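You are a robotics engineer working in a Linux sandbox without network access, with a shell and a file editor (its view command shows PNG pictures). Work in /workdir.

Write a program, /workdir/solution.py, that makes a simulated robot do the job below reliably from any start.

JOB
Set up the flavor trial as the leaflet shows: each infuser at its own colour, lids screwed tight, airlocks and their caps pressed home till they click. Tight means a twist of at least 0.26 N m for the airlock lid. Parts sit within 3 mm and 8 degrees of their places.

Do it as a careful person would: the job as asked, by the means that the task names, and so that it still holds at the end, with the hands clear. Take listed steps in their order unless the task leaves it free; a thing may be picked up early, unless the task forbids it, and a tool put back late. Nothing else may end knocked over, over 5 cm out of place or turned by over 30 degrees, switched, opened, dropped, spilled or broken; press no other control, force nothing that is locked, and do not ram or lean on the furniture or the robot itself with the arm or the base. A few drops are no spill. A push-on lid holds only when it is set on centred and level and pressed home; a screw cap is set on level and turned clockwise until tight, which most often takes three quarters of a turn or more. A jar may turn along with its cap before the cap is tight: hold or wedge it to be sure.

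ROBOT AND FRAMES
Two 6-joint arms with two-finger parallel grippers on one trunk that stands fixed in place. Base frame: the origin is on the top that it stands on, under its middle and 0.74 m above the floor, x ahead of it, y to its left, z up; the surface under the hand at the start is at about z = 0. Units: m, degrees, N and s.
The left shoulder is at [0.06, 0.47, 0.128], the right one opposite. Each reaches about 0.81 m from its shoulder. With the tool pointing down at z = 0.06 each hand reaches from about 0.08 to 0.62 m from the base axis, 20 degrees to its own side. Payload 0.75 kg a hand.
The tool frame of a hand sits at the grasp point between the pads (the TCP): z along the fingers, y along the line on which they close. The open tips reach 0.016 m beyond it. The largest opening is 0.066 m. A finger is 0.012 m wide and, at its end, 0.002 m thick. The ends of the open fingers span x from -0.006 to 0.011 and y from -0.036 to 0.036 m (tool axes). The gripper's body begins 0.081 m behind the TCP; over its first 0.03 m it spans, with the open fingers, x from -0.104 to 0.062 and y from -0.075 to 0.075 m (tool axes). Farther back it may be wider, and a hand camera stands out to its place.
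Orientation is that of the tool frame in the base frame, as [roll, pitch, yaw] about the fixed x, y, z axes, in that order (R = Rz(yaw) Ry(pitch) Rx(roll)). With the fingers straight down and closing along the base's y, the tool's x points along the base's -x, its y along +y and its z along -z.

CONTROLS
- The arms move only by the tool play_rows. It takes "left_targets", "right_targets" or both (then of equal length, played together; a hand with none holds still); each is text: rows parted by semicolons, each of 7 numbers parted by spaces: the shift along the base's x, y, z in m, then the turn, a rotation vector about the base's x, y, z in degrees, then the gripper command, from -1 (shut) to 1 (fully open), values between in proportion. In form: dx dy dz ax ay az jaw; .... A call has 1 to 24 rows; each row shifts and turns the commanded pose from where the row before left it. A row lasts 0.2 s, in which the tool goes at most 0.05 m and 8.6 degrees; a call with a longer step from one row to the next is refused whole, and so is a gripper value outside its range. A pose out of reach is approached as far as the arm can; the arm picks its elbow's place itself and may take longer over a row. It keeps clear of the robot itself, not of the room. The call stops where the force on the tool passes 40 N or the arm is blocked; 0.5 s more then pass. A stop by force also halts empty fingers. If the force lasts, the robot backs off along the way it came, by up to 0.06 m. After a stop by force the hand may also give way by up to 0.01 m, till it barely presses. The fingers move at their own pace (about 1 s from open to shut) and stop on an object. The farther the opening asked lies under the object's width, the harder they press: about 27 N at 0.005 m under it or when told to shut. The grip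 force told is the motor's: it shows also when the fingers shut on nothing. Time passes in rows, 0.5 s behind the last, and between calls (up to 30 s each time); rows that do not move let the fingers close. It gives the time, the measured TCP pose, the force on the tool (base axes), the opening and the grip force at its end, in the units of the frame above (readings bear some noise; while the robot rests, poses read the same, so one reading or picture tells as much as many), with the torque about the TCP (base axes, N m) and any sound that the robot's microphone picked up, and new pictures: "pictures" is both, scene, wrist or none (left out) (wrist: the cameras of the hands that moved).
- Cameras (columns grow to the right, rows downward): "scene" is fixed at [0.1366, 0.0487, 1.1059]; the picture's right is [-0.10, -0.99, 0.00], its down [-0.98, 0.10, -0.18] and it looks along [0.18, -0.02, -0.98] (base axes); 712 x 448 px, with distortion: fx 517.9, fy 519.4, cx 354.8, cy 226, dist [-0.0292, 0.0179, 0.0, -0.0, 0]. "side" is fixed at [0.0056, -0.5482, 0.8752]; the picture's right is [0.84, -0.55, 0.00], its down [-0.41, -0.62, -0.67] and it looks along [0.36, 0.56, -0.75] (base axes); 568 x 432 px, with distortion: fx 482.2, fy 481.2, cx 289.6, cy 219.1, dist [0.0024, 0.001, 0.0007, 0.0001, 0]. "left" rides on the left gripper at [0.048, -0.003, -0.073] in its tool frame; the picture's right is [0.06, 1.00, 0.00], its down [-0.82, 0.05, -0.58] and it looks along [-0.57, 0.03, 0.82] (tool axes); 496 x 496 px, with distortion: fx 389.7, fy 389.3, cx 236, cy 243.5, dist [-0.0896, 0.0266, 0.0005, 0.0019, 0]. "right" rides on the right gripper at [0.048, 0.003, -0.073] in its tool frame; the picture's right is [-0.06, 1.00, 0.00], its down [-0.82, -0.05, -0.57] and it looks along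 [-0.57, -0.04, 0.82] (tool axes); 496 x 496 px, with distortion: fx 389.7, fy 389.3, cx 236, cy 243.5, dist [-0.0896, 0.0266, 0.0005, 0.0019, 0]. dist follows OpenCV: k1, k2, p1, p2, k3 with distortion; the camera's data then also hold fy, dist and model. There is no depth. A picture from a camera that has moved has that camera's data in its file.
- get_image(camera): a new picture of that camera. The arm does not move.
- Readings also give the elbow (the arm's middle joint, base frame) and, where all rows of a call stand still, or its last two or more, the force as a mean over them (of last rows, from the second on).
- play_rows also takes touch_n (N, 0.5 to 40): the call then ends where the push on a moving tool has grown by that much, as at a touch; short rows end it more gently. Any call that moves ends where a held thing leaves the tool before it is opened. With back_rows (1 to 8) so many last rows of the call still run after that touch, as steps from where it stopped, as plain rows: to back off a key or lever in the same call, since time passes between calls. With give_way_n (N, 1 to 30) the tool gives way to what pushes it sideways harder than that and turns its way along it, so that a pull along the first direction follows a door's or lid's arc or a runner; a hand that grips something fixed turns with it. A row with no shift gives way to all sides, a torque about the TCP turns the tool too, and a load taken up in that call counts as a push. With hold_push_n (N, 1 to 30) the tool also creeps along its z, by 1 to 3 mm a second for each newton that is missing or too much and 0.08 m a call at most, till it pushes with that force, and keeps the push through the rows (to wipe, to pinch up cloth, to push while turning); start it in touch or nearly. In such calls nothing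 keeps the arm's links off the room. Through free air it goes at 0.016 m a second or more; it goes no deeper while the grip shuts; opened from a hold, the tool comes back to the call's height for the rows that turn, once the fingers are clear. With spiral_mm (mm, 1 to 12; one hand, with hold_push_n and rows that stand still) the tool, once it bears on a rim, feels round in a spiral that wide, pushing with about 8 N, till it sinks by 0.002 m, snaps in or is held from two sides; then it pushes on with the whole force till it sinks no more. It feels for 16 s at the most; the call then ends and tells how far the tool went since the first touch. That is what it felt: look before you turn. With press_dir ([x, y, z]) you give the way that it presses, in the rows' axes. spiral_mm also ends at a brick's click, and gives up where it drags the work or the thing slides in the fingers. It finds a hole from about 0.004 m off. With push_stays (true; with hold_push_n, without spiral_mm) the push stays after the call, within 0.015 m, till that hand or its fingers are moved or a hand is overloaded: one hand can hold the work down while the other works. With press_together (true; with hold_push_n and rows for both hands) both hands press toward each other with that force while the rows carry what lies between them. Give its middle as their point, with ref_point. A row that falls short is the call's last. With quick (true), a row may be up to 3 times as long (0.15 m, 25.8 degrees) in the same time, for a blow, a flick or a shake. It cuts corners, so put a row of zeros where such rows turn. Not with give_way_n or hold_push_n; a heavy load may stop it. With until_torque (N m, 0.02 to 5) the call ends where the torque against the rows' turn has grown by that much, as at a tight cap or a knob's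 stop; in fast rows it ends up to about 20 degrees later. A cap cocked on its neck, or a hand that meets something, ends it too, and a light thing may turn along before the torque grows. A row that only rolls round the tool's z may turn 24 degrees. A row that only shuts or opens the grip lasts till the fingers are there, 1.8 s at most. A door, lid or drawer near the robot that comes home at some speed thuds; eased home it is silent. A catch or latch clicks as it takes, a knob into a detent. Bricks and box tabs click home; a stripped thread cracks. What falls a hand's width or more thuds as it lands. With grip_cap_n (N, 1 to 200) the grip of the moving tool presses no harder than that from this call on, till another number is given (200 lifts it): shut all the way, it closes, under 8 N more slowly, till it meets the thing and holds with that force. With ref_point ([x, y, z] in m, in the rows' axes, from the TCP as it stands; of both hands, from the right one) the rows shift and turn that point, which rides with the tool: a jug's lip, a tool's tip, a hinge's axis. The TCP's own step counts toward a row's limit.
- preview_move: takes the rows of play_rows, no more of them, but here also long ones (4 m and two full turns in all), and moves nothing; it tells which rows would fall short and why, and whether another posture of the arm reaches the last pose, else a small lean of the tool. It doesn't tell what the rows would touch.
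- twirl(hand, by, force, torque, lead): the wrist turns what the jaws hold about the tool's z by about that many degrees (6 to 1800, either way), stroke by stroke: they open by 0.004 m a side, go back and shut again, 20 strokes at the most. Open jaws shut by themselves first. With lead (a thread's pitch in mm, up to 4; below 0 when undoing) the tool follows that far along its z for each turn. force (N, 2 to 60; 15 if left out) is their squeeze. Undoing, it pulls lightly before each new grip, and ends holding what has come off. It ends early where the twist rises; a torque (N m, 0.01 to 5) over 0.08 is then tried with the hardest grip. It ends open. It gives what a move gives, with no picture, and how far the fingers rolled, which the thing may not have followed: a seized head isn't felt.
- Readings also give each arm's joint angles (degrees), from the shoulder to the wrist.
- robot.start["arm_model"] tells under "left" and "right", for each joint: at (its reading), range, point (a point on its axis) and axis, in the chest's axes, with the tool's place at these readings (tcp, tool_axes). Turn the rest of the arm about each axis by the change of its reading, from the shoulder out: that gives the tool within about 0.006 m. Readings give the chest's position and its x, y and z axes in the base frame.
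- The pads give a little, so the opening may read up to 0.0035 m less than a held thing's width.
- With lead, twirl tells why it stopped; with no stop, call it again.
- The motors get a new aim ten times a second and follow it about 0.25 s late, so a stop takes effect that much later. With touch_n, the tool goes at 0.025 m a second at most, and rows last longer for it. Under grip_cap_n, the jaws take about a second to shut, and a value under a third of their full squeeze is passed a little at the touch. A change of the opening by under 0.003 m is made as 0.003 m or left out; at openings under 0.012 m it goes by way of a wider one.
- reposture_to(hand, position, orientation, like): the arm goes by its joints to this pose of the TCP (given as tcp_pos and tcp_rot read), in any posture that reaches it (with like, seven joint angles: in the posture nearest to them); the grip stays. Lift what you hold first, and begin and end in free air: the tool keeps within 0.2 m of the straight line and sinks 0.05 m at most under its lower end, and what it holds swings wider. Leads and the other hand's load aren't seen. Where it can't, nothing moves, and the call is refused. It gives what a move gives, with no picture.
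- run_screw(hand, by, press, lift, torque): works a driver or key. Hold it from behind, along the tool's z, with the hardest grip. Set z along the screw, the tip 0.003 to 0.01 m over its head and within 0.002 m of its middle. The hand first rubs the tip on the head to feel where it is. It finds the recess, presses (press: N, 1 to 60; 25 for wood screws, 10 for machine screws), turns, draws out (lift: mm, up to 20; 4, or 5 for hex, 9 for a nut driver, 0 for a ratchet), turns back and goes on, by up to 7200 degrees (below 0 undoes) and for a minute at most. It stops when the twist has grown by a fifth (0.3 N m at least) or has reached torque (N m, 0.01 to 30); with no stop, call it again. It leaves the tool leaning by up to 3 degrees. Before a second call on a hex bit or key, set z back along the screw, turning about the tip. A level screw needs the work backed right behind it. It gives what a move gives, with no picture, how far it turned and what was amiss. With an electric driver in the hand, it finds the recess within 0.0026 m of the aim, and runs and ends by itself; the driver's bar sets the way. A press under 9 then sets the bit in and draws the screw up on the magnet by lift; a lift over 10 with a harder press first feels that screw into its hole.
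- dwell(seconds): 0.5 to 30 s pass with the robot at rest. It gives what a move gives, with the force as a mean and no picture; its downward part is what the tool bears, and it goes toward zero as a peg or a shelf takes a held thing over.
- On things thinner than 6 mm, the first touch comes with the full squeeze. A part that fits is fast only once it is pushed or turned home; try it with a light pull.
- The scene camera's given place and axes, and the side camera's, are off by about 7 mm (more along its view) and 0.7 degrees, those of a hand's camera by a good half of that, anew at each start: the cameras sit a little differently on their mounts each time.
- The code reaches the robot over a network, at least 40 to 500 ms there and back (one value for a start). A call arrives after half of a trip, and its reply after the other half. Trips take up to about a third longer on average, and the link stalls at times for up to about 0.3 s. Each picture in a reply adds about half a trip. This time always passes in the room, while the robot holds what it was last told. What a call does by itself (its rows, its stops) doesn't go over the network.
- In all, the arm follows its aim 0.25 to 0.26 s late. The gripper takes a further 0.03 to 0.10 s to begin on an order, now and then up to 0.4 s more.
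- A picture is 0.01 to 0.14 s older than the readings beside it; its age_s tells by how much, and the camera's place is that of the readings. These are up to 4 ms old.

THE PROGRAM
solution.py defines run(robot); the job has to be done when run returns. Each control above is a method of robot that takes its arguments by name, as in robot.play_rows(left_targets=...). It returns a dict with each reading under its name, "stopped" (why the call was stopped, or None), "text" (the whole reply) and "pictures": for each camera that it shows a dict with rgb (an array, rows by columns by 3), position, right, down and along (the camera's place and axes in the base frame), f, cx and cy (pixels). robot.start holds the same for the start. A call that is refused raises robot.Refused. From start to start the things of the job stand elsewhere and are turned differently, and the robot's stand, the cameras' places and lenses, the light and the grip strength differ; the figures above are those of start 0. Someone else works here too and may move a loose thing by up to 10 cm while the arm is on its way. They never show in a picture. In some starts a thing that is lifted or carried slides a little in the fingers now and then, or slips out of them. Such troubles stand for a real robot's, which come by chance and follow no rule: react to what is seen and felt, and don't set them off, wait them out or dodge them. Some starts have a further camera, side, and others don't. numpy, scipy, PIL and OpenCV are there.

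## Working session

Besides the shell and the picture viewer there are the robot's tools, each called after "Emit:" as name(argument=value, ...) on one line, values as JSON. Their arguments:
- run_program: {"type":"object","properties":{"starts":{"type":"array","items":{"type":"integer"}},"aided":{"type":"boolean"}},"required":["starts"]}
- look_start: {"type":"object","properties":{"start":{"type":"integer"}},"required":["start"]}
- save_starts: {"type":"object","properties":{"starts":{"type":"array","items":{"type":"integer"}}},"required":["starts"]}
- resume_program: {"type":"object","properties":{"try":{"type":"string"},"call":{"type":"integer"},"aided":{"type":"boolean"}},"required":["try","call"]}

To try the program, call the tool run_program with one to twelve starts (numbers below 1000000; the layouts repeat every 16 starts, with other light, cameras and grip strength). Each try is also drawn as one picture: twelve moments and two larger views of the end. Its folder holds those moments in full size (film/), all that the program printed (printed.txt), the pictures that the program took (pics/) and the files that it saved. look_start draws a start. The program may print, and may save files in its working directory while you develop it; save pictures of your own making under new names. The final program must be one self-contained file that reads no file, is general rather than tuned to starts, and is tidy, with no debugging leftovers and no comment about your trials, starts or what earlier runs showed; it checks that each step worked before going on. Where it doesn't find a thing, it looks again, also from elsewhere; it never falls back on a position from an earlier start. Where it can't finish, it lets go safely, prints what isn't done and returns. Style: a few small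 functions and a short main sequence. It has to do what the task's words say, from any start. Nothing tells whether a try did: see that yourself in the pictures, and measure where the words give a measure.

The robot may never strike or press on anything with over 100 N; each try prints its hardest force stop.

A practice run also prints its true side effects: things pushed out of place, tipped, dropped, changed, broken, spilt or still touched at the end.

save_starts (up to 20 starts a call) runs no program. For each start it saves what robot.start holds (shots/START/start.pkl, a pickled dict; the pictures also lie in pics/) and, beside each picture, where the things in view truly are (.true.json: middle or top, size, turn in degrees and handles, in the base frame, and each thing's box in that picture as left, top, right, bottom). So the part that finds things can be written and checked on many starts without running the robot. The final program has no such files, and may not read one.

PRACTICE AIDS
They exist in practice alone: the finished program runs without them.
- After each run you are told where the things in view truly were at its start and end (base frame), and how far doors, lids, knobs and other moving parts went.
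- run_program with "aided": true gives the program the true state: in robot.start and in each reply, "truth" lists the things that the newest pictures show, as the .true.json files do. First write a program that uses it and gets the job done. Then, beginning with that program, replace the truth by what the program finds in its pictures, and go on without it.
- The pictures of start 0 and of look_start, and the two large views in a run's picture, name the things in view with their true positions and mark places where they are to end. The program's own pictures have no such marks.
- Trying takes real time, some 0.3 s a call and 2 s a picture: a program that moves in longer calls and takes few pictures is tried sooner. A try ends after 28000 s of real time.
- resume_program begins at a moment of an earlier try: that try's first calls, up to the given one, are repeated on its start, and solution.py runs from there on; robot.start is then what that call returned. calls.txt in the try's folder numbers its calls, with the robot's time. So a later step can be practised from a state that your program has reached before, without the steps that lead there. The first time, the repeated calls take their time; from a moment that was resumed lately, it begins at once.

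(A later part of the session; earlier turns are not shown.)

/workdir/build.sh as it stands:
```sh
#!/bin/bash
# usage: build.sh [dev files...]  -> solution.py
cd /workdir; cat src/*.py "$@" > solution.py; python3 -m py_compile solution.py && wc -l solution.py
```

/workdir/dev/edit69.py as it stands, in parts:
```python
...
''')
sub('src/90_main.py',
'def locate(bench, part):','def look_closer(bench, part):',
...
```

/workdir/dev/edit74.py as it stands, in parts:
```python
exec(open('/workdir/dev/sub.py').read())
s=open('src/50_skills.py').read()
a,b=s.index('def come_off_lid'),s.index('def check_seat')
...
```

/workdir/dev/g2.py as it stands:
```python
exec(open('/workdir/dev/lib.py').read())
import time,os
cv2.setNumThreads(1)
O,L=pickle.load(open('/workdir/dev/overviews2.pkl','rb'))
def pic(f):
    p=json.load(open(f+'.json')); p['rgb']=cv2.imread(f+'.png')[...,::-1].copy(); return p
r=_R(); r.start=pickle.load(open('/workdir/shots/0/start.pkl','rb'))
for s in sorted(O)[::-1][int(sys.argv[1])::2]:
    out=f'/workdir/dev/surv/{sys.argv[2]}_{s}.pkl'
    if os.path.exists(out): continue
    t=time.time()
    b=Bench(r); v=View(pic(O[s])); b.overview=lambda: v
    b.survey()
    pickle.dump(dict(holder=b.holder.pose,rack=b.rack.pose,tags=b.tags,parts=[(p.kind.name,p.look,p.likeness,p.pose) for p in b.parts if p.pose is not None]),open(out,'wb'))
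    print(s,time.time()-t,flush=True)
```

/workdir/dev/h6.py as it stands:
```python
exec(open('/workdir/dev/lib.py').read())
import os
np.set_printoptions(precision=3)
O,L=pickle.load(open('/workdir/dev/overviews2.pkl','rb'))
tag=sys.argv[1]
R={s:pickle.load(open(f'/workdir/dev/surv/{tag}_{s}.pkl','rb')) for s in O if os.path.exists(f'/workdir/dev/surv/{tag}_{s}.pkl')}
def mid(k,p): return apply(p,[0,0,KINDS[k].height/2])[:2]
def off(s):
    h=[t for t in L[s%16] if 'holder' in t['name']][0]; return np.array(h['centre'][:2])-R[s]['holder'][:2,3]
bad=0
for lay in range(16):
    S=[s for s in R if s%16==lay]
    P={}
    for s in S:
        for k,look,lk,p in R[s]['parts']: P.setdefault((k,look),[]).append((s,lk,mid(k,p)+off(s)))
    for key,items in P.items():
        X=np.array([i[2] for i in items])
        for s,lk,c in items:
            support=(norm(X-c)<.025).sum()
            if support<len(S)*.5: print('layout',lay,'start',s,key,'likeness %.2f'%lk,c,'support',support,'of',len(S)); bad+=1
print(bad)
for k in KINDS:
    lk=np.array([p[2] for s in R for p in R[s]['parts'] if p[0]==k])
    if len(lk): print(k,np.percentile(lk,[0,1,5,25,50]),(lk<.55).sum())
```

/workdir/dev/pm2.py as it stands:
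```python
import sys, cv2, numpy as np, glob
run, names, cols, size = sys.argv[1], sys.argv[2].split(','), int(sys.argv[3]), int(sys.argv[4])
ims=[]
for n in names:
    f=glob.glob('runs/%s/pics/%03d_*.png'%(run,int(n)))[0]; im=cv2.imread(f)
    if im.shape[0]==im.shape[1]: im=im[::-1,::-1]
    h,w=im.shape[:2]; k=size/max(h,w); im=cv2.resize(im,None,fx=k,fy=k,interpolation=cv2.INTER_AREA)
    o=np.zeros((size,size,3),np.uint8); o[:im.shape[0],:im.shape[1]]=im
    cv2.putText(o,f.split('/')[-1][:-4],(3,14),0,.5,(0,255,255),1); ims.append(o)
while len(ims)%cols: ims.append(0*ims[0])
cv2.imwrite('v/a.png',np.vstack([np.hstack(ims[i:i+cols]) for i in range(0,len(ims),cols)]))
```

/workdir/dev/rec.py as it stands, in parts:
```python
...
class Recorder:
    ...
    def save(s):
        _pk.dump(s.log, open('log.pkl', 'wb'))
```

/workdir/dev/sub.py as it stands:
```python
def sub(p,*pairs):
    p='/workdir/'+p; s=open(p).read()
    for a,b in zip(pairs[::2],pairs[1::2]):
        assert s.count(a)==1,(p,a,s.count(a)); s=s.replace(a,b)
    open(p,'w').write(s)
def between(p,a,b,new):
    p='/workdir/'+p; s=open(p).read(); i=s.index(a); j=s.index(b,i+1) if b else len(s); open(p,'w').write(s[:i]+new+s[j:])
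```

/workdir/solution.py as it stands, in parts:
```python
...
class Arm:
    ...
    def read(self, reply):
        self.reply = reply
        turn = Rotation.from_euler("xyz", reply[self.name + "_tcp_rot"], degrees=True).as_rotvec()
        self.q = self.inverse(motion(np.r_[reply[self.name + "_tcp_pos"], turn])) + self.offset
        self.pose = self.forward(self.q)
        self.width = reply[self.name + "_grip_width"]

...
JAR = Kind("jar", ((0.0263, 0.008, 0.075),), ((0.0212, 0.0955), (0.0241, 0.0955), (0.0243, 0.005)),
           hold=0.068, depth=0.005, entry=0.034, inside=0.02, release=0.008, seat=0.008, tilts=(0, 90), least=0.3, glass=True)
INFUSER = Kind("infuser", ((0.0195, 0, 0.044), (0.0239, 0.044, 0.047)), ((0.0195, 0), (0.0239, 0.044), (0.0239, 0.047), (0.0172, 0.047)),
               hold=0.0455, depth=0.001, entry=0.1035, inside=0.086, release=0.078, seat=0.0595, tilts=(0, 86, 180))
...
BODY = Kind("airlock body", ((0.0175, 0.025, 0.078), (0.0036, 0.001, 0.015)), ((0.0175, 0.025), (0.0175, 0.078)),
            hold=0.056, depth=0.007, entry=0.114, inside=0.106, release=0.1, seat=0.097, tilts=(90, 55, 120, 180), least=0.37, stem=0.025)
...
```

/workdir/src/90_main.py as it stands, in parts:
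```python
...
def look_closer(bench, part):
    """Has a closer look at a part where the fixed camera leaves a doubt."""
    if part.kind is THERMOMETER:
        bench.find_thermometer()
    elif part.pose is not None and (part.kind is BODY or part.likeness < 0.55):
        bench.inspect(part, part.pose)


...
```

```bash
cd /workdir && python3 - <<'E'
exec(open('/workdir/dev/sub.py').read())
sub('src/90_main.py',
'''    """Has a closer look at a part where the fixed camera leaves a doubt."""''',
'''    """Has a closer look at a part where the fixed camera leaves a doubt. Thin rims never show as well as solid tops."""''',
'''(part.kind is BODY or part.likeness < 0.55):''','''(part.kind is BODY or part.likeness < (0.55 if part.kind in (JAR, INFUSER) else 0.7)):''')
E
./build.sh; while pgrep -f dev/g2.py >/dev/null; do sleep 5; done; ls dev/surv/v1_* | wc -l; timeout 100 python3 dev/h6.py v1
python3 - <<'E'
import ast,re,collections
src=open('/workdir/solution.py').read(); t=ast.parse(src)
words=collections.Counter(re.findall(r'\w+',src))
names=[n.name for n in ast.walk(t) if isinstance(n,(ast.FunctionDef,ast.ClassDef))]+[a.asname or a.name for n in ast.walk(t) if isinstance(n,(ast.Import,ast.ImportFrom)) for a in n.names]+[x.id for n in t.body if isinstance(n,ast.Assign) for x in ast.walk(n.targets[0]) if isinstance(x,ast.Name)]
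print('used once:',[n for n in names if words[n]==1]); print('longest line',max(map(len,src.splitlines())))
E
diff old/solution_075.py solution.py
```

```text
1554 solution.py
223
layout 5 start 53 ('infuser', 'yellow') likeness 0.50 [0.485 0.394] support 2 of 16
layout 5 start 165 ('infuser', 'yellow') likeness 0.51 [0.49  0.396] support 6 of 16
layout 7 start 39 ('airlock body', 'white') likeness 0.44 [ 0.455 -0.343] support 3 of 13
layout 7 start 135 ('airlock body', 'white') likeness 0.45 [ 0.453 -0.344] support 3 of 13
layout 7 start 343 ('airlock body', 'white') likeness 0.46 [ 0.453 -0.339] support 3 of 13
layout 7 start 39 ('airlock bell', 'blue') likeness 0.55 [ 0.401 -0.027] support 2 of 13
layout 7 start 135 ('airlock bell', 'blue') likeness 0.57 [ 0.427 -0.028] support 2 of 13
layout 7 start 343 ('airlock bell', 'blue') likeness 0.55 [ 0.403 -0.029] support 3 of 13
layout 8 start 328 ('airlock bell', 'blue') likeness 0.28 [ 0.439 -0.479] support 1 of 15
layout 12 start 188 ('lid', 'white') likeness 0.51 [ 0.387 -0.176] support 1 of 12
layout 12 start 188 ('airlock body', 'white') likeness 0.34 [ 0.207 -0.388] support 1 of 12
layout 12 start 188 ('airlock bell', 'blue') likeness 0.52 [ 0.073 -0.136] support 1 of 12
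12
jar [0.19  0.292 0.49  0.706 0.755] 43
infuser [0.403 0.502 0.553 0.637 0.698] 31
lid [0.509 0.817 0.878 0.939 0.966] 1
airlock body [0.341 0.456 0.715 0.832 0.883] 14
airlock bell [0.282 0.473 0.735 0.835 0.925] 10
airlock cap [0.734 0.924 0.942 0.962 0.971] 0
used once: []
longest line 160
608a609
>     foreign[-1] = 1    # closes the outlines that run over the far edge
669a671,672
>         if kind is JAR and not fallen:    # a rim shows all round, the bend of a lead on one side only
>             score -= np.hypot(*(cv2.filter2D(signs, -1, shape / shape.sum() * unit(grid)[..., k]) for k in (0, 1))) / 2
1467c1470
<     """Has a closer look at a part where the fixed camera leaves a doubt."""
---
>     """Has a closer look at a part where the fixed camera leaves a doubt. Thin rims never show as well as solid tops."""
1470c1473
<     elif part.pose is not None and (part.kind is BODY or part.likeness < 0.55):
---
>     elif part.pose is not None and (part.kind is BODY or part.likeness < (0.55 if part.kind in (JAR, INFUSER) else 0.7)):
```

```bash
cd /workdir && cp solution.py old/solution_076.py && rm -rf old/src_076 && cp -r src old/src_076
```

```text
(no output)
```

Emit:
run_program(starts=[348,349,350,351,352,353,354,355,356,357,358,359], aided=false)

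```text
start 348: the program ran to its end; ended at 1451 s after 1053 calls; force stops 0; side effects: none; picture: runs/076_start348/film.png
truly, at the start (base frame, m): jar holder middle [0.291, -0.011, 0.017], turned -90.0 degrees; trial jar middle [0.111, 0.317, 0.048], turned 90.0 degrees; ginger infuser middle [0.371, 0.258, 0.024], turned -18.0 degrees; airlock bell middle [0.192, -0.193, 0.019], turned -38.0 degrees; trial jar middle [0.098, 0.193, 0.048], turned -2.0 degrees; berry infuser middle [0.234, 0.373, 0.024], turned -11.0 degrees; airlock bell middle [0.09, -0.271, 0.019], turned -167.0 degrees; trial jar middle [0.185, 0.224, 0.048], turned -102.0 degrees; mint infuser middle [0.386, 0.388, 0.024], turned -152.0 degrees; airlock bell middle [0.201, -0.367, 0.019], turned -73.0 degrees; stick thermometer middle [0.389, -0.045, 0.067], turned -91.0 degrees; airlock lid middle [0.055, -0.134, 0.011], turned 95.0 degrees; airlock body middle [0.476, 0.134, 0.018], turned -13.0 degrees; airlock cap middle [0.105, 0.006, 0.006], turned 6.0 degrees; airlock lid middle [0.31, -0.263, 0.011], turned -109.0 degrees; airlock body middle [0.475, 0.248, 0.018], turned -124.0 degrees
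truly, at the end (base frame, m): jar holder middle [0.29, -0.012, 0.017], turned -90.0 degrees; trial jar middle [0.293, 0.106, 0.056], turned -5.0 degrees; ginger infuser middle [0.293, 0.106, 0.083], turned -120.0 degrees; airlock bell middle [0.291, 0.106, 0.154], turned 64.0 degrees; trial jar middle [0.294, -0.084, 0.056], turned 63.0 degrees; berry infuser middle [0.294, 0.011, 0.082], turned -55.0 degrees; airlock bell middle [0.293, 0.013, 0.154], turned -29.0 degrees; trial jar middle [0.294, 0.011, 0.056], turned 150.0 degrees; mint infuser middle [0.294, -0.083, 0.082], turned -161.0 degrees; airlock bell middle [0.292, -0.085, 0.154], turned 34.0 degrees; stick thermometer middle [0.294, -0.151, 0.072], turned -158.0 degrees; airlock lid middle [0.293, 0.106, 0.103], turned -177.0 degrees; airlock body middle [0.294, 0.011, 0.136], turned 39.0 degrees; airlock cap middle [0.294, 0.011, 0.173], turned 136.0 degrees; airlock lid middle [0.294, 0.011, 0.103], turned -43.0 degrees; airlock body middle [0.293, 0.106, 0.136], turned 22.0 degrees
Trying again: the lid is not where it was
The flavor trial is set up.

start 349: the program ran to its end; ended at 1743 s after 1050 calls; force stops 0; side effects: none; picture: runs/076_start349/film.png
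truly, at the start (base frame, m): jar holder middle [0.356, 0.0, 0.017], turned -89.0 degrees; trial jar middle [0.182, 0.176, 0.048], turned -23.0 degrees; ginger infuser middle [0.584, 0.287, 0.024], turned 57.0 degrees; airlock bell middle [0.23, -0.206, 0.019], turned -86.0 degrees; trial jar middle [0.243, -0.087, 0.048], turned 104.0 degrees; berry infuser middle [0.26, 0.296, 0.024], turned 88.0 degrees; airlock bell middle [0.452, -0.348, 0.019], turned -50.0 degrees; trial jar middle [0.521, 0.183, 0.048], turned 6.0 degrees; mint infuser middle [0.351, 0.237, 0.024], turned 171.0 degrees; airlock bell middle [0.341, -0.341, 0.019], turned 31.0 degrees; stick thermometer middle [0.455, -0.1, 0.067], turned -90.0 degrees; airlock lid middle [0.093, -0.22, 0.011], turned 82.0 degrees; airlock body middle [0.507, -0.16, 0.018], turned 125.0 degrees; airlock cap middle [0.254, 0.054, 0.006], turned -72.0 degrees; airlock lid middle [0.348, -0.266, 0.011], turned -165.0 degrees; airlock body middle [0.527, 0.063, 0.018], turned -131.0 degrees
truly, at the end (base frame, m): jar holder middle [0.356, -0.001, 0.017], turned -89.0 degrees; trial jar middle [0.359, 0.022, 0.056], turned -130.0 degrees; ginger infuser middle [0.357, 0.117, 0.083], turned -38.0 degrees; trial jar middle [0.36, -0.073, 0.056], turned 141.0 degrees; berry infuser middle [0.359, 0.022, 0.083], turned 99.0 degrees; airlock bell middle [0.358, -0.072, 0.154], turned -50.0 degrees; trial jar middle [0.357, 0.117, 0.056], turned -95.0 degrees; mint infuser middle [0.36, -0.073, 0.083], turned -168.0 degrees; airlock bell middle [0.357, 0.021, 0.154], turned -92.0 degrees; stick thermometer middle [0.361, -0.14, 0.072], turned -90.0 degrees; airlock lid middle [0.357, 0.117, 0.103], turned 157.0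 degrees; airlock body middle [0.36, -0.073, 0.136], turned -123.0 degrees; airlock cap middle [0.357, 0.117, 0.173], turned 27.0 degrees; airlock lid middle [0.359, 0.022, 0.103], turned -54.0 degrees; airlock body middle [0.359, 0.022, 0.136], turned -163.0 degrees; airlock cap middle [0.359, 0.022, 0.173], turned -28.0 degrees
Trying again: the lid does not lie as it seemed
The flavor trial is set up.

start 350: the program ran to its end; ended at 1653 s after 1087 calls; force stops 0; side effects: none; picture: runs/076_start350/film.png
truly, at the start (base frame, m): jar holder middle [0.341, 0.06, 0.017], turned -92.0 degrees; trial jar middle [0.109, 0.22, 0.048], turned -16.0 degrees; ginger infuser middle [0.434, 0.269, 0.024], turned 5.0 degrees; airlock bell middle [0.13, -0.222, 0.019], turned -30.0 degrees; trial jar middle [0.101, 0.307, 0.048], turned 180.0 degrees; berry infuser middle [0.332, 0.399, 0.024], turned -88.0 degrees; airlock bell middle [0.44, -0.284, 0.019], turned 2.0 degrees; trial jar middle [0.245, 0.26, 0.048], turned -163.0 degrees; mint infuser middle [0.507, 0.436, 0.024], turned -145.0 degrees; airlock bell middle [0.19, -0.225, 0.019], turned 66.0 degrees; stick thermometer middle [0.426, -0.034, 0.067], turned -90.0 degrees; airlock lid middle [0.259, -0.167, 0.011], turned -47.0 degrees; airlock body middle [0.501, -0.006, 0.018], turned -20.0 degrees; airlock cap middle [0.235, 0.179, 0.006], turned 43.0 degrees; airlock lid middle [0.367, -0.161, 0.011], turned -97.0 degrees; airlock body middle [0.523, 0.141, 0.018], turned -33.0 degrees
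truly, at the end (base frame, m): jar holder middle [0.34, 0.059, 0.017], turned -92.0 degrees; trial jar middle [0.341, -0.014, 0.056], turned 113.0 degrees; ginger infuser middle [0.347, 0.177, 0.083], turned -86.0 degrees; airlock bell middle [0.347, 0.177, 0.154], turned -28.0 degrees; trial jar middle [0.348, 0.177, 0.056], turned 84.0 degrees; berry infuser middle [0.344, 0.081, 0.083], turned 165.0 degrees; trial jar middle [0.344, 0.082, 0.056], turned 91.0 degrees; mint infuser middle [0.341, -0.013, 0.083], turned 106.0 degrees; airlock bell middle [0.344, 0.083, 0.154], turned -59.0 degrees; stick thermometer middle [0.338, -0.08, 0.072], turned -91.0 degrees; airlock lid middle [0.341, -0.014, 0.103], turned 35.0 degrees; airlock body middle [0.341, -0.014, 0.136], turned -154.0 degrees; airlock cap middle [0.348, 0.177, 0.173], turned 43.0 degrees; airlock lid middle [0.344, 0.082, 0.103], turned -26.0 degrees; airlock body middle [0.348, 0.177, 0.136], turned 39.0 degrees; airlock cap middle [0.344, 0.082, 0.173], turned 79.0 degrees
The flavor trial is set up.

start 351: the program ran to its end; ended at 1693 s after 1093 calls; force stops 0; side effects: none; picture: runs/076_start351/film.png
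truly, at the start (base frame, m): jar holder middle [0.268, -0.022, 0.017], turned -92.0 degrees; trial jar middle [0.273, 0.339, 0.048], turned -157.0 degrees; ginger infuser middle [0.391, 0.349, 0.024], turned -97.0 degrees; airlock bell middle [0.346, -0.046, 0.019], turned -67.0 degrees; trial jar middle [0.548, 0.278, 0.048], turned 148.0 degrees; berry infuser middle [0.163, 0.236, 0.024], turned -20.0 degrees; airlock bell middle [0.354, -0.166, 0.019], turned 173.0 degrees; trial jar middle [0.372, 0.202, 0.048], turned -80.0 degrees; mint infuser middle [0.294, 0.204, 0.024], turned 171.0 degrees; airlock bell middle [0.025, -0.25, 0.019], turned 52.0 degrees; stick thermometer middle [0.405, -0.1, 0.067], turned -90.0 degrees; airlock lid middle [0.195, -0.234, 0.011], turned -92.0 degrees; airlock body middle [0.496, 0.024, 0.018], turned -151.0 degrees; airlock cap middle [0.153, 0.072, 0.006], turned -59.0 degrees; airlock lid middle [0.306, -0.295, 0.011], turned 127.0 degrees; airlock body middle [0.356, 0.081, 0.018], turned -161.0 degrees
truly, at the end (base frame, m): jar holder middle [0.266, -0.024, 0.017], turned -93.0 degrees; trial jar middle [0.275, 0.094, 0.056], turned 113.0 degrees; ginger infuser middle [0.274, 0.094, 0.083], turned 172.0 degrees; airlock bell middle [0.274, 0.094, 0.154], turned -68.0 degrees; trial jar middle [0.271, -0.001, 0.056], turned 58.0 degrees; berry infuser middle [0.271, -0.002, 0.083], turned -113.0 degrees; airlock bell middle [0.27, -0.003, 0.154], turned 169.0 degrees; trial jar middle [0.266, -0.096, 0.056], turned -39.0 degrees; mint infuser middle [0.265, -0.095, 0.082], turned 136.0 degrees; airlock bell middle [0.266, -0.096, 0.154], turned 53.0 degrees; stick thermometer middle [0.263, -0.163, 0.072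], turned -70.0 degrees; airlock lid middle [0.271, -0.001, 0.103], turned 20.0 degrees; airlock body middle [0.266, -0.096, 0.136], turned 72.0 degrees; airlock cap middle [0.275, 0.094, 0.173], turned -60.0 degrees; airlock lid middle [0.266, -0.096, 0.103], turned -146.0 degrees; airlock body middle [0.271, -0.001, 0.136], turned -155.0 degrees
The flavor trial is set up.

start 352: the program ran to its end; ended at 1553 s after 1097 calls; force stops 0; side effects: none; picture: runs/076_start352/film.png
truly, at the start (base frame, m): jar holder middle [0.33, 0.04, 0.017], turned -90.0 degrees; trial jar middle [0.13, 0.026, 0.048], turned -160.0 degrees; ginger infuser middle [0.456, 0.291, 0.024], turned 6.0 degrees; airlock bell middle [0.479, -0.149, 0.019], turned 88.0 degrees; trial jar middle [0.384, 0.421, 0.048], turned -169.0 degrees; berry infuser middle [0.279, 0.444, 0.024], turned 23.0 degrees; airlock bell middle [0.524, -0.013, 0.019], turned 76.0 degrees; trial jar middle [0.489, 0.406, 0.048], turned -41.0 degrees; mint infuser middle [0.343, 0.323, 0.024], turned -74.0 degrees; airlock bell middle [0.092, -0.085, 0.019], turned 157.0 degrees; stick thermometer middle [0.455, -0.05, 0.067], turned -90.0 degrees; airlock lid middle [0.232, -0.248, 0.011], turned 132.0 degrees; airlock body middle [0.407, 0.162, 0.018], turned -157.0 degrees; airlock cap middle [0.235, 0.197, 0.006], turned 169.0 degrees; airlock lid middle [0.337, -0.193, 0.011], turned -29.0 degrees; airlock body middle [0.484, 0.2, 0.018], turned 142.0 degrees
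truly, at the end (base frame, m): jar holder middle [0.329, 0.038, 0.017], turned -90.0 degrees; trial jar middle [0.332, -0.033, 0.056], turned -146.0 degrees; ginger infuser middle [0.334, 0.157, 0.083], turned -101.0 degrees; airlock bell middle [0.33, -0.034, 0.154], turned 89.0 degrees; trial jar middle [0.334, 0.156, 0.056], turned 80.0 degrees; berry infuser middle [0.334, 0.062, 0.083], turned -95.0 degrees; airlock bell middle [0.333, 0.157, 0.154], turned 78.0 degrees; trial jar middle [0.333, 0.061, 0.056], turned -151.0 degrees; mint infuser middle [0.332, -0.033, 0.083], turned -52.0 degrees; airlock bell middle [0.332, 0.061, 0.154], turned -40.0 degrees; stick thermometer middle [0.332, -0.101, 0.072], turned -58.0 degrees; airlock lid middle [0.332, -0.033, 0.103], turned 42.0 degrees; airlock body middle [0.333, 0.061, 0.136], turned 170.0 degrees; airlock cap middle [0.334, 0.156, 0.173], turned 173.0 degrees; airlock lid middle [0.333, 0.061, 0.103], turned 87.0 degrees; airlock body middle [0.334, 0.156, 0.136], turned -120.0 degrees
The flavor trial is set up.

start 353: the program ran to its end; ended at 1587 s after 1122 calls; force stops 0; side effects: none; picture: runs/076_start353/film.png
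truly, at the start (base frame, m): jar holder middle [0.315, -0.015, 0.017], turned -86.0 degrees; trial jar middle [0.149, 0.249, 0.048], turned -17.0 degrees; ginger infuser middle [0.465, 0.281, 0.024], turned -133.0 degrees; airlock bell middle [0.337, -0.379, 0.019], turned -133.0 degrees; trial jar middle [0.285, 0.253, 0.048], turned 98.0 degrees; berry infuser middle [0.188, 0.359, 0.024], turned -174.0 degrees; airlock bell middle [0.279, -0.304, 0.019], turned -22.0 degrees; trial jar middle [0.384, 0.24, 0.048], turned -78.0 degrees; mint infuser middle [0.286, 0.352, 0.024], turned -90.0 degrees; airlock bell middle [0.45, -0.264, 0.019], turned -107.0 degrees; stick thermometer middle [0.405, -0.1, 0.067], turned -90.0 degrees; airlock lid middle [0.178, -0.232, 0.011], turned 15.0 degrees; airlock body middle [0.476, 0.148, 0.018], turned -61.0 degrees; airlock cap middle [0.112, 0.1, 0.006], turned 139.0 degrees; airlock lid middle [0.305, -0.238, 0.011], turned -90.0 degrees; airlock body middle [0.488, -0.069, 0.018], turned -17.0 degrees
truly, at the end (base frame, m): jar holder middle [0.314, -0.014, 0.017], turned -86.0 degrees; trial jar middle [0.316, 0.008, 0.056], turned -112.0 degrees; ginger infuser middle [0.31, 0.104, 0.083], turned 127.0 degrees; airlock bell middle [0.321, -0.086, 0.154], turned -133.0 degrees; trial jar middle [0.31, 0.104, 0.056], turned 0.0 degrees; berry infuser middle [0.316, 0.008, 0.082], turned 164.0 degrees; airlock bell middle [0.314, 0.008, 0.154], turned -126.0 degrees; trial jar middle [0.323, -0.086, 0.056], turned 5.0 degrees; mint infuser middle [0.322, -0.086, 0.083], turned -63.0 degrees; airlock bell middle [0.308, 0.102, 0.154], turned 56.0 degrees; stick thermometer middle [0.327, -0.153, 0.072], turned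 -130.0 degrees; airlock lid middle [0.316, 0.008, 0.103], turned -147.0 degrees; airlock body middle [0.31, 0.104, 0.136], turned 42.0 degrees; airlock cap middle [0.31, 0.104, 0.173], turned 140.0 degrees; airlock lid middle [0.323, -0.086, 0.103], turned 1.0 degrees; airlock body middle [0.316, 0.008, 0.136], turned 177.0 degrees
The flavor trial is set up.

start 354: the program ran to its end; ended at 1878 s after 1135 calls; force stops 0; side effects: none; picture: runs/076_start354/film.png
truly, at the start (base frame, m): jar holder middle [0.33, -0.01, 0.017], turned -90.0 degrees; trial jar middle [0.139, 0.095, 0.048], turned 88.0 degrees; ginger infuser middle [0.517, 0.303, 0.024], turned 111.0 degrees; airlock bell middle [0.404, -0.053, 0.019], turned 117.0 degrees; trial jar middle [0.172, 0.298, 0.048], turned 62.0 degrees; berry infuser middle [0.368, 0.28, 0.024], turned -164.0 degrees; airlock bell middle [0.544, -0.291, 0.019], turned -175.0 degrees; trial jar middle [0.458, 0.216, 0.048], turned 141.0 degrees; mint infuser middle [0.38, 0.382, 0.024], turned 104.0 degrees; airlock bell middle [0.271, -0.35, 0.019], turned -154.0 degrees; stick thermometer middle [0.455, -0.1, 0.067], turned -90.0 degrees; airlock lid middle [0.22, -0.245, 0.011], turned -75.0 degrees; airlock body middle [0.487, -0.188, 0.018], turned 87.0 degrees; airlock cap middle [0.231, -0.014, 0.006], turned -95.0 degrees; airlock lid middle [0.356, -0.23, 0.011], turned -71.0 degrees; airlock body middle [0.275, 0.28, 0.018], turned 93.0 degrees
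truly, at the end (base frame, m): jar holder middle [0.329, -0.01, 0.017], turned -90.0 degrees; trial jar middle [0.333, -0.082, 0.056], turned 1.0 degrees; ginger infuser middle [0.334, 0.109, 0.083], turned -6.0 degrees; airlock bell middle [0.332, 0.109, 0.154], turned 119.0 degrees; trial jar middle [0.333, 0.109, 0.056], turned -55.0 degrees; berry infuser middle [0.333, 0.013, 0.083], turned -161.0 degrees; trial jar middle [0.333, 0.014, 0.056], turned 58.0 degrees; mint infuser middle [0.333, -0.081, 0.082], turned 130.0 degrees; airlock bell middle [0.332, -0.08, 0.154], turned -157.0 degrees; stick thermometer middle [0.332, -0.149, 0.072], turned -49.0 degrees; airlock lid middle [0.333, 0.014, 0.103], turned 16.0 degrees; airlock body middle [0.333, -0.082, 0.136], turned -56.0 degrees; airlock cap middle [0.333, 0.014, 0.173], turned 173.0 degrees; airlock lid middle [0.333, 0.109, 0.103], turned -13.0 degrees; airlock body middle [0.333, 0.109, 0.136], turned 17.0 degrees; airlock cap middle [0.333, 0.109, 0.173], turned 17.0 degrees
Trying again: the infuser is not where it was
The flavor trial is set up.

start 355: the program ran to its end; ended at 1821 s after 1052 calls; force stops 0; side effects: none; picture: runs/076_start355/film.png
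truly, at the start (base frame, m): jar holder middle [0.277, 0.012, 0.017], turned 89.0 degrees; trial jar middle [0.188, 0.253, 0.048], turned -95.0 degrees; ginger infuser middle [0.391, 0.359, 0.024], turned -97.0 degrees; airlock bell middle [0.202, -0.12, 0.019], turned -112.0 degrees; trial jar middle [0.567, 0.199, 0.048], turned 136.0 degrees; berry infuser middle [0.202, 0.359, 0.024], turned 80.0 degrees; airlock bell middle [0.384, -0.335, 0.019], turned -156.0 degrees; trial jar middle [0.387, 0.192, 0.048], turned 56.0 degrees; mint infuser middle [0.293, 0.265, 0.024], turned -116.0 degrees; airlock bell middle [0.503, -0.072, 0.019], turned -129.0 degrees; stick thermometer middle [0.388, -0.083, 0.067], turned -101.0 degrees; airlock lid middle [0.178, -0.302, 0.011], turned 70.0 degrees; airlock body middle [0.477, 0.243, 0.018], turned -176.0 degrees; airlock cap middle [0.124, 0.043, 0.006], turned -60.0 degrees; airlock lid middle [0.285, -0.235, 0.011], turned -41.0 degrees; airlock body middle [0.137, 0.146, 0.018], turned 102.0 degrees
truly, at the end (base frame, m): jar holder middle [0.276, 0.013, 0.017], turned 88.0 degrees; trial jar middle [0.274, 0.085, 0.056], turned 153.0 degrees; airlock bell middle [0.269, -0.009, 0.154], turned -111.0 degrees; trial jar middle [0.271, -0.01, 0.056], turned 2.0 degrees; berry infuser middle [0.271, -0.01, 0.083], turned 66.0 degrees; airlock bell middle [0.269, -0.104, 0.154], turned -156.0 degrees; trial jar middle [0.268, -0.104, 0.056], turned 1.0 degrees; mint infuser middle [0.274, 0.086, 0.083], turned 126.0 degrees; airlock bell middle [0.273, 0.086, 0.154], turned -109.0 degrees; stick thermometer middle [0.276, 0.153, 0.072], turned -101.0 degrees; airlock lid middle [0.268, -0.104, 0.103],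 turned 153.0 degrees; airlock body middle [0.274, 0.085, 0.136], turned 51.0 degrees; airlock cap middle [0.274, 0.085, 0.173], turned -53.0 degrees; airlock lid middle [0.271, -0.01, 0.103], turned 147.0 degrees; airlock body middle [0.271, -0.01, 0.136], turned -157.0 degrees; airlock cap middle [0.271, -0.01, 0.173], turned -160.0 degrees
Trying again: a part slipped out of the left hand
Trying again: the airlock body is not where it was
The flavor trial is set up.

start 356: the program ran to its end; ended at 2210 s after 1148 calls; force stops 0; side effects: none; picture: runs/076_start356/film.png
truly, at the start (base frame, m): jar holder middle [0.361, 0.053, 0.017], turned -85.0 degrees; trial jar middle [0.124, -0.035, 0.048], turned 73.0 degrees; ginger infuser middle [0.538, 0.287, 0.024], turned 89.0 degrees; airlock bell middle [0.209, -0.098, 0.019], turned -151.0 degrees; trial jar middle [0.299, 0.294, 0.048], turned 162.0 degrees; berry infuser middle [0.196, 0.317, 0.024], turned -60.0 degrees; airlock bell middle [0.125, -0.253, 0.019], turned -154.0 degrees; trial jar middle [0.127, 0.122, 0.048], turned 58.0 degrees; mint infuser middle [0.414, 0.287, 0.024], turned 7.0 degrees; airlock bell middle [0.172, -0.164, 0.019], turned 46.0 degrees; stick thermometer middle [0.455, -0.05, 0.067], turned -90.0 degrees; airlock lid middle [0.267, -0.17, 0.011], turned -94.0 degrees; airlock body middle [0.267, 0.414, 0.018], turned -79.0 degrees; airlock cap middle [0.219, 0.128, 0.006], turned 114.0 degrees; airlock lid middle [0.356, -0.209, 0.011], turned -103.0 degrees; airlock body middle [0.534, -0.072, 0.018], turned 155.0 degrees
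truly, at the end (base frame, m): jar holder middle [0.359, 0.052, 0.017], turned -85.0 degrees; trial jar middle [0.369, -0.019, 0.056], turned 91.0 degrees; ginger infuser middle [0.352, 0.17, 0.083], turned -20.0 degrees; airlock bell middle [0.353, 0.17, 0.154], turned -16.0 degrees; trial jar middle [0.353, 0.17, 0.056], turned 57.0 degrees; berry infuser middle [0.362, 0.076, 0.083], turned -66.0 degrees; airlock bell middle [0.367, -0.019, 0.154], turned -29.0 degrees; trial jar middle [0.361, 0.076, 0.056], turned -23.0 degrees; mint infuser middle [0.368, -0.019, 0.082], turned -3.0 degrees; airlock bell middle [0.36, 0.077, 0.154], turned 124.0 degrees; stick thermometer middle [0.374, -0.085, 0.072], turned -90.0 degrees; airlock lid middle [0.353, 0.17, 0.103], turned 135.0 degrees; airlock body middle [0.353, 0.17, 0.136], turned 24.0 degrees; airlock cap middle [0.353, 0.17, 0.173], turned 114.0 degrees; airlock lid middle [0.369, -0.019, 0.103], turned -11.0 degrees; airlock body middle [0.369, -0.019, 0.136], turned -133.0 degrees
Trying again: the hand has met something
Trying again: the hand has met something
The flavor trial is set up.

start 357: the program ran to its end; ended at 1755 s after 1207 calls; force stops 0; side effects: none; picture: runs/076_start357/film.png
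truly, at the start (base frame, m): jar holder middle [0.325, 0.024, 0.017], turned -95.0 degrees; trial jar middle [0.281, 0.271, 0.048], turned 16.0 degrees; ginger infuser middle [0.51, 0.406, 0.024], turned -179.0 degrees; airlock bell middle [0.582, -0.334, 0.019], turned 178.0 degrees; trial jar middle [0.064, 0.26, 0.048], turned -54.0 degrees; berry infuser middle [0.175, 0.33, 0.024], turned -79.0 degrees; airlock bell middle [0.29, -0.35, 0.019], turned -145.0 degrees; trial jar middle [0.172, 0.245, 0.048], turned -88.0 degrees; mint infuser middle [0.49, 0.281, 0.024], turned 171.0 degrees; airlock bell middle [0.44, -0.107, 0.019], turned -106.0 degrees; stick thermometer middle [0.42, -0.047, 0.067], turned -94.0 degrees; airlock lid middle [0.281, -0.204, 0.011], turned -94.0 degrees; airlock body middle [0.512, 0.01, 0.018], turned 40.0 degrees; airlock cap middle [0.221, 0.11, 0.006], turned 168.0 degrees; airlock lid middle [0.365, -0.192, 0.011], turned -86.0 degrees; airlock body middle [0.533, 0.186, 0.018], turned -136.0 degrees
truly, at the end (base frame, m): jar holder middle [0.324, 0.023, 0.017], turned -95.0 degrees; trial jar middle [0.338, 0.14, 0.056], turned -99.0 degrees; ginger infuser middle [0.338, 0.141, 0.083], turned 72.0 degrees; airlock bell middle [0.329, 0.045, 0.154], turned -122.0 degrees; trial jar middle [0.329, 0.046, 0.056], turned -76.0 degrees; berry infuser middle [0.328, 0.046, 0.083], turned -55.0 degrees; airlock bell middle [0.322, -0.048, 0.154], turned 119.0 degrees; trial jar middle [0.321, -0.049, 0.056], turned -10.0 degrees; mint infuser middle [0.321, -0.049, 0.083], turned 153.0 degrees; airlock bell middle [0.337, 0.139, 0.154], turned -104.0 degrees; stick thermometer middle [0.315, -0.116, 0.072], turned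 -95.0 degrees; airlock lid middle [0.329, 0.046, 0.103], turned 59.0 degrees; airlock body middle [0.329, 0.046, 0.136], turned 163.0 degrees; airlock cap middle [0.338, 0.14, 0.173], turned 167.0 degrees; airlock lid middle [0.338, 0.14, 0.103], turned 84.0 degrees; airlock body middle [0.338, 0.14, 0.136], turned -143.0 degrees
Trying again: the lid does not get tight
The flavor trial is set up.

start 358: the program ran to its end; ended at 1684 s after 1124 calls; force stops 0; side effects: none; picture: runs/076_start358/film.png
truly, at the start (base frame, m): jar holder middle [0.37, 0.013, 0.017], turned -90.0 degrees; trial jar middle [0.127, 0.222, 0.048], turned 154.0 degrees; ginger infuser middle [0.495, 0.329, 0.024], turned 55.0 degrees; airlock bell middle [0.28, -0.12, 0.019], turned -124.0 degrees; trial jar middle [0.264, 0.468, 0.048], turned 89.0 degrees; berry infuser middle [0.234, 0.286, 0.024], turned -51.0 degrees; airlock bell middle [0.452, -0.275, 0.019], turned -162.0 degrees; trial jar middle [0.502, 0.214, 0.048], turned -93.0 degrees; mint infuser middle [0.392, 0.299, 0.024], turned -39.0 degrees; airlock bell middle [0.4, -0.247, 0.019], turned 143.0 degrees; stick thermometer middle [0.473, -0.073, 0.067], turned -97.0 degrees; airlock lid middle [0.171, -0.154, 0.011], turned -153.0 degrees; airlock body middle [0.315, 0.238, 0.018], turned -6.0 degrees; airlock cap middle [0.258, 0.155, 0.006], turned -83.0 degrees; airlock lid middle [0.276, -0.238, 0.011], turned -179.0 degrees; airlock body middle [0.49, -0.206, 0.018], turned -63.0 degrees
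truly, at the end (base frame, m): jar holder middle [0.368, 0.013, 0.017], turned -91.0 degrees; trial jar middle [0.373, 0.036, 0.056], turned 31.0 degrees; ginger infuser middle [0.374, 0.13, 0.083], turned -73.0 degrees; airlock bell middle [0.372, 0.13, 0.154], turned 141.0 degrees; trial jar middle [0.374, 0.131, 0.056], turned -31.0 degrees; berry infuser middle [0.373, 0.036, 0.083], turned -53.0 degrees; airlock bell middle [0.369, -0.059, 0.154], turned 19.0 degrees; trial jar middle [0.37, -0.059, 0.056], turned 24.0 degrees; mint infuser middle [0.37, -0.059, 0.082], turned 12.0 degrees; airlock bell middle [0.372, 0.038, 0.154], turned -27.0 degrees; stick thermometer middle [0.369, -0.126, 0.072], turned -97.0 degrees; airlock lid middle [0.373, 0.036, 0.103], turned -101.0 degrees; airlock body middle [0.374, 0.131, 0.136], turned 26.0 degrees; airlock cap middle [0.374, 0.131, 0.173], turned -82.0 degrees; airlock lid middle [0.37, -0.059, 0.103], turned -89.0 degrees; airlock body middle [0.37, -0.059, 0.136], turned 151.0 degrees
The flavor trial is set up.

start 359: the program ran to its end; ended at 1673 s after 1014 calls; force stops 0; side effects: none; picture: runs/076_start359/film.png
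truly, at the start (base frame, m): jar holder middle [0.335, 0.007, 0.017], turned -90.0 degrees; trial jar middle [0.076, 0.213, 0.048], turned -156.0 degrees; ginger infuser middle [0.483, 0.378, 0.024], turned 29.0 degrees; airlock bell middle [0.465, -0.34, 0.019], turned -33.0 degrees; trial jar middle [0.227, 0.419, 0.048], turned 15.0 degrees; berry infuser middle [0.138, 0.306, 0.024], turned -101.0 degrees; airlock bell middle [0.412, -0.284, 0.019], turned -67.0 degrees; trial jar middle [0.48, 0.156, 0.048], turned -66.0 degrees; mint infuser middle [0.268, 0.33, 0.024], turned 93.0 degrees; airlock bell middle [0.154, -0.116, 0.019], turned -102.0 degrees; stick thermometer middle [0.473, -0.107, 0.067], turned -89.0 degrees; airlock lid middle [0.204, -0.222, 0.011], turned -111.0 degrees; airlock body middle [0.418, -0.029, 0.026], turned 25.0 degrees; airlock cap middle [0.238, 0.262, 0.006], turned 163.0 degrees; airlock lid middle [0.34, -0.24, 0.011], turned 48.0 degrees; airlock body middle [0.368, 0.278, 0.018], turned -144.0 degrees
truly, at the end (base frame, m): jar holder middle [0.333, 0.005, 0.017], turned -90.0 degrees; trial jar middle [0.337, 0.028, 0.056], turned 90.0 degrees; ginger infuser middle [0.338, 0.123, 0.083], turned -78.0 degrees; airlock bell middle [0.336, -0.066, 0.154], turned -35.0 degrees; trial jar middle [0.337, 0.123, 0.056], turned -91.0 degrees; berry infuser middle [0.338, 0.029, 0.082], turned -108.0 degrees; airlock bell middle [0.335, 0.029, 0.154], turned 109.0 degrees; trial jar middle [0.337, -0.067, 0.056], turned 60.0 degrees; mint infuser middle [0.337, -0.067, 0.082], turned 115.0 degrees; airlock bell middle [0.336, 0.124, 0.154], turned -104.0 degrees; stick thermometer middle [0.336, -0.134, 0.072],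 turned -57.0 degrees; airlock lid middle [0.337, 0.028, 0.103], turned -57.0 degrees; airlock body middle [0.337, -0.067, 0.136], turned -63.0 degrees; airlock cap middle [0.337, 0.123, 0.173], turned 167.0 degrees; airlock lid middle [0.337, -0.067, 0.103], turned 126.0 degrees; airlock body middle [0.337, 0.028, 0.136], turned 100.0 degrees
The flavor trial is set up.
```

```bash
cd /workdir; timeout 100 python3 - <<'E'
from PIL import Image, ImageDraw
import glob
ims=[]
for s in range(348,360):
    f=sorted(glob.glob(f'/workdir/runs/076_start{s}/film/11_*.png'))[0]
    im=Image.open(f).convert('RGB')
    d=ImageDraw.Draw(im); d.text((5,5),str(s),fill=(255,0,0))
    ims.append(im.resize((560,350)))
M=Image.new('RGB',(1680,350*4))
for i,im in enumerate(ims): M.paste(im,(560*(i%3),350*(i//3)))
M.save('/workdir/v/end076.png')
E
for s in 348 349 354 355 356 357; do echo "== $s $(ls runs/076_start$s/pics | grep scene.png | sort -n | tr '\n' ' ')"; done; grep -n -B8 -A6 "met something" src/10_arm.py
```

```text
== 348 000_scene.png 006_scene.png 071_scene.png 346_scene.png 347_scene.png 
== 349 000_scene.png 009_scene.png 073_scene.png 323_scene.png 324_scene.png 
== 354 000_scene.png 008_scene.png 073_scene.png 320_scene.png 321_scene.png 
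== 355 000_scene.png 007_scene.png 075_scene.png 174_scene.png 175_scene.png 693_scene.png 694_scene.png 
== 356 000_scene.png 007_scene.png 073_scene.png 818_scene.png 
== 357 000_scene.png 009_scene.png 072_scene.png 612_scene.png 
143-    def go(self, path):
144-        stopped = self.play(path)
145-        if stopped and "left the tool" in stopped:
146-            raise Slip(f"a part slipped out of the {self.name} hand")
147-        if stopped:
148-            self.bumps.append(self.forward(path[-1]))
149-            self.blocked()
150-
151:    def blocked(self, why="the hand has met something"):
152-        """Gives a step up, and notes the pose as one to keep away from."""
153-        self.bumps.append(self.pose)
154-        raise Mishap(why)
155-
156-    def line(self, pose, step=0.03):
157-        """The joint path that takes the tool straight to a pose."""
```

View /workdir/v/end076.png

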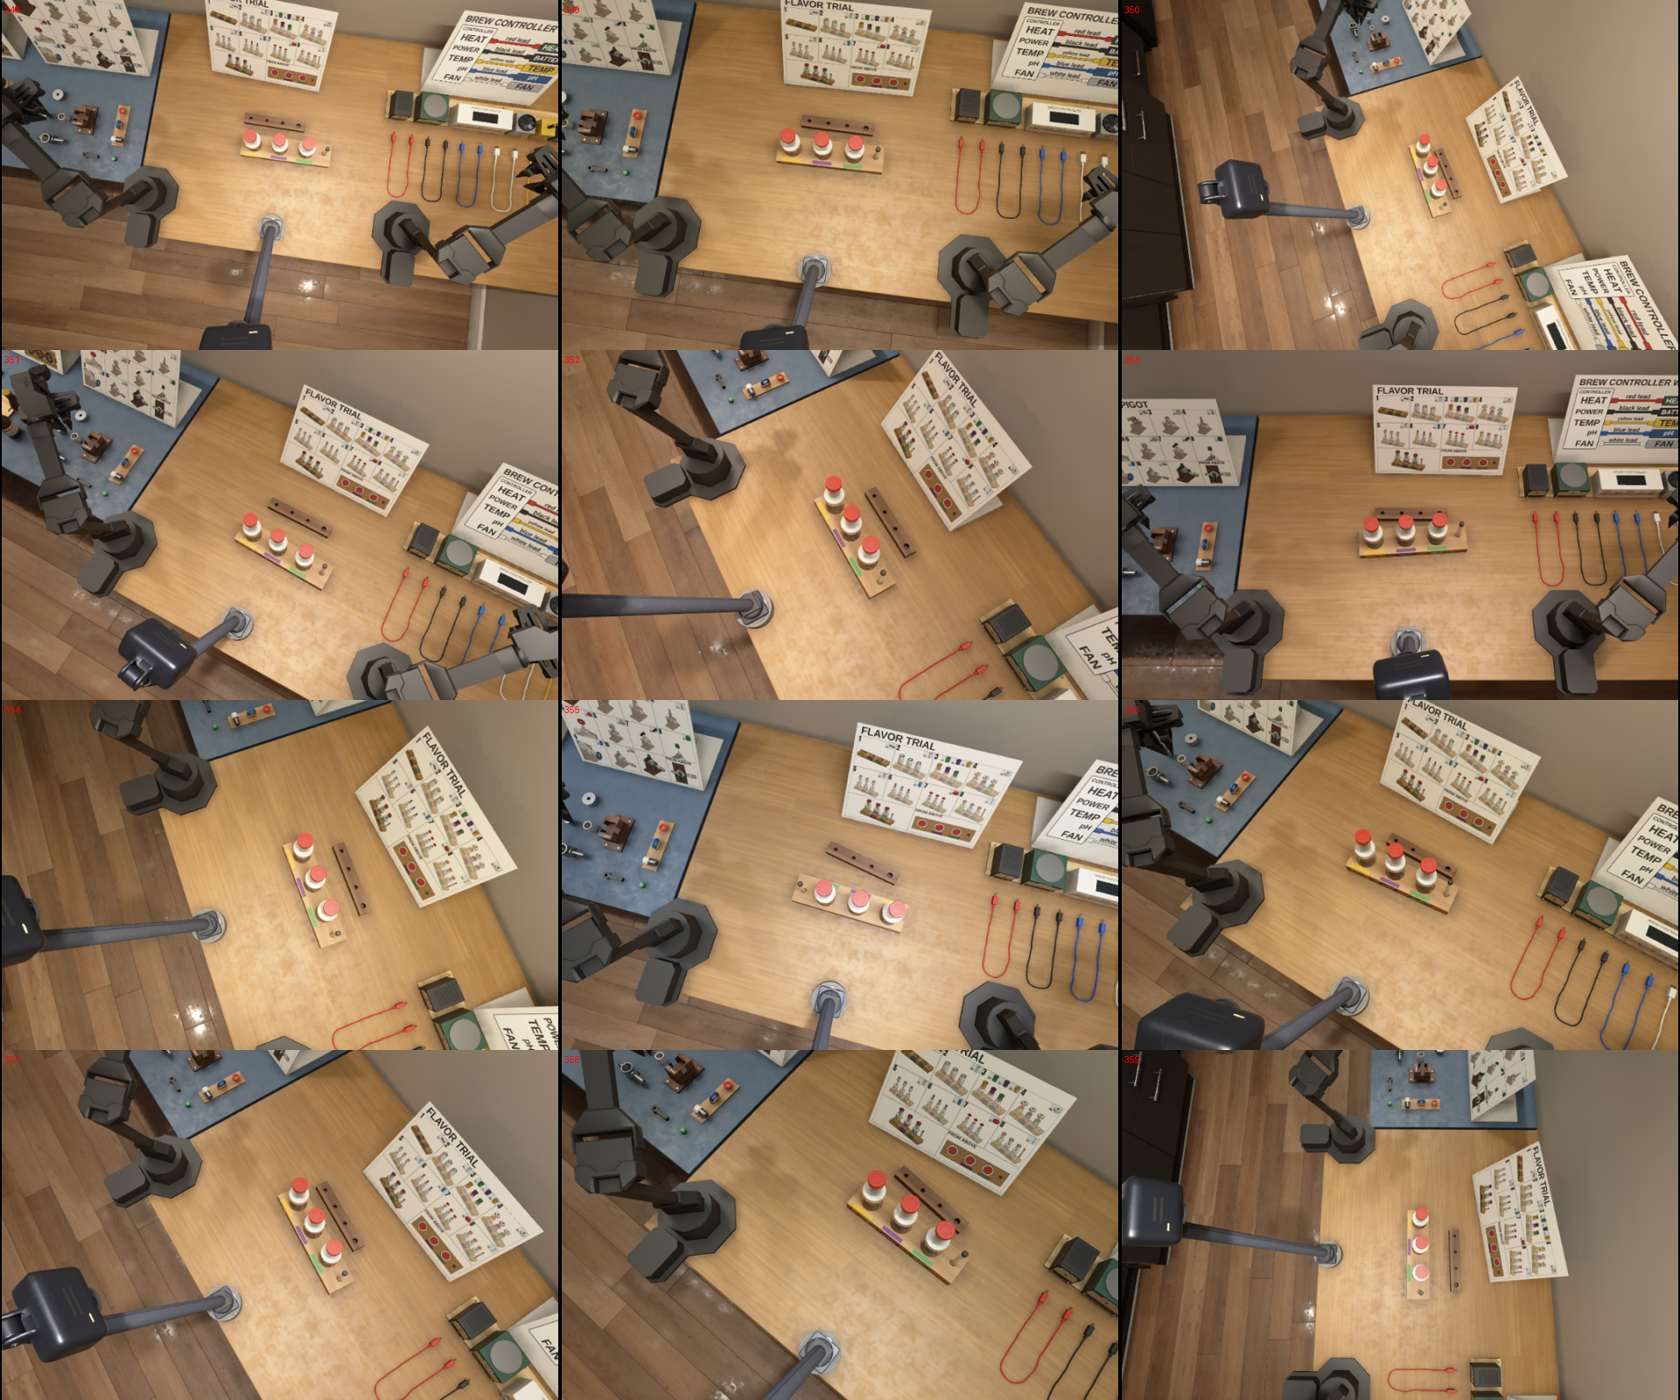

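```bash
cd /workdir && pick(){ ls runs/076_start$1/pics | grep png | sort -n | awk -F_ -v a=$2 -v b=$3 '$1>=a && $1<=b {printf "%s,",$1+0}' | sed 's/,$//'; }
L=$(pick 356 770 860); echo $L; timeout 100 python3 dev/pm2.py 076_start356 $L 5 340; cp v/a.png v/b.png
L=$(pick 355 155 205); echo $L; timeout 100 python3 dev/pm2.py 076_start355 $L 5 340; cp v/a.png v/c.png
sed -n 735,790p runs/076_start356/calls.txt | tr '\n' ';'
```

```text
771,774,791,796,808,818,822,827,833,845,849,852
157,160,164,174,175,178,182,187,194,204
735 1412.0 s play_rows;736 1413.8 s play_rows;737 1415.5 s play_rows;738 1416.0 s get_image;739 1418.2 s play_rows;740 1419.4 s play_rows;741 1420.9 s play_rows;742 1443.5 s play_rows;743 1444.8 s reposture_to;744 1466.7 s play_rows;745 1468.0 s reposture_to;746 1493.6 s play_rows;747 1497.0 s play_rows;748 1498.2 s play_rows;749 1498.7 s get_image;750 1500.4 s play_rows;751 1502.3 s play_rows;752 1503.9 s play_rows;753 1505.1 s play_rows;754 1506.6 s play_rows;755 1507.9 s play_rows;756 1513.8 s play_rows;757 1517.6 s play_rows;758 1518.8 s reposture_to;759 1519.4 s get_image;760 1530.1 s play_rows;761 1534.6 s play_rows;762 1535.8 s play_rows;763 1536.3 s get_image;764 1538.1 s play_rows;765 1539.9 s play_rows;766 1541.7 s play_rows;767 1543.5 s play_rows;768 1544.0 s get_image;769 1546.3 s play_rows;770 1548.1 s play_rows;771 1554.0 s play_rows;772 1556.4 s play_rows;773 1557.8 s play_rows;774 1558.2 s get_image;775 1560.3 s play_rows;776 1562.1 s play_rows;777 1564.0 s play_rows;778 1565.8 s play_rows;779 1567.5 s play_rows;780 1568.9 s play_rows;781 1570.2 s play_rows;782 1571.7 s play_rows;783 1573.1 s play_rows;784 1574.5 s play_rows;785 1575.9 s play_rows;786 1576.4 s get_image;787 1578.0 s play_rows;788 1579.3 s play_rows;789 1580.7 s play_rows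;790 1581.2 s get_image;
```

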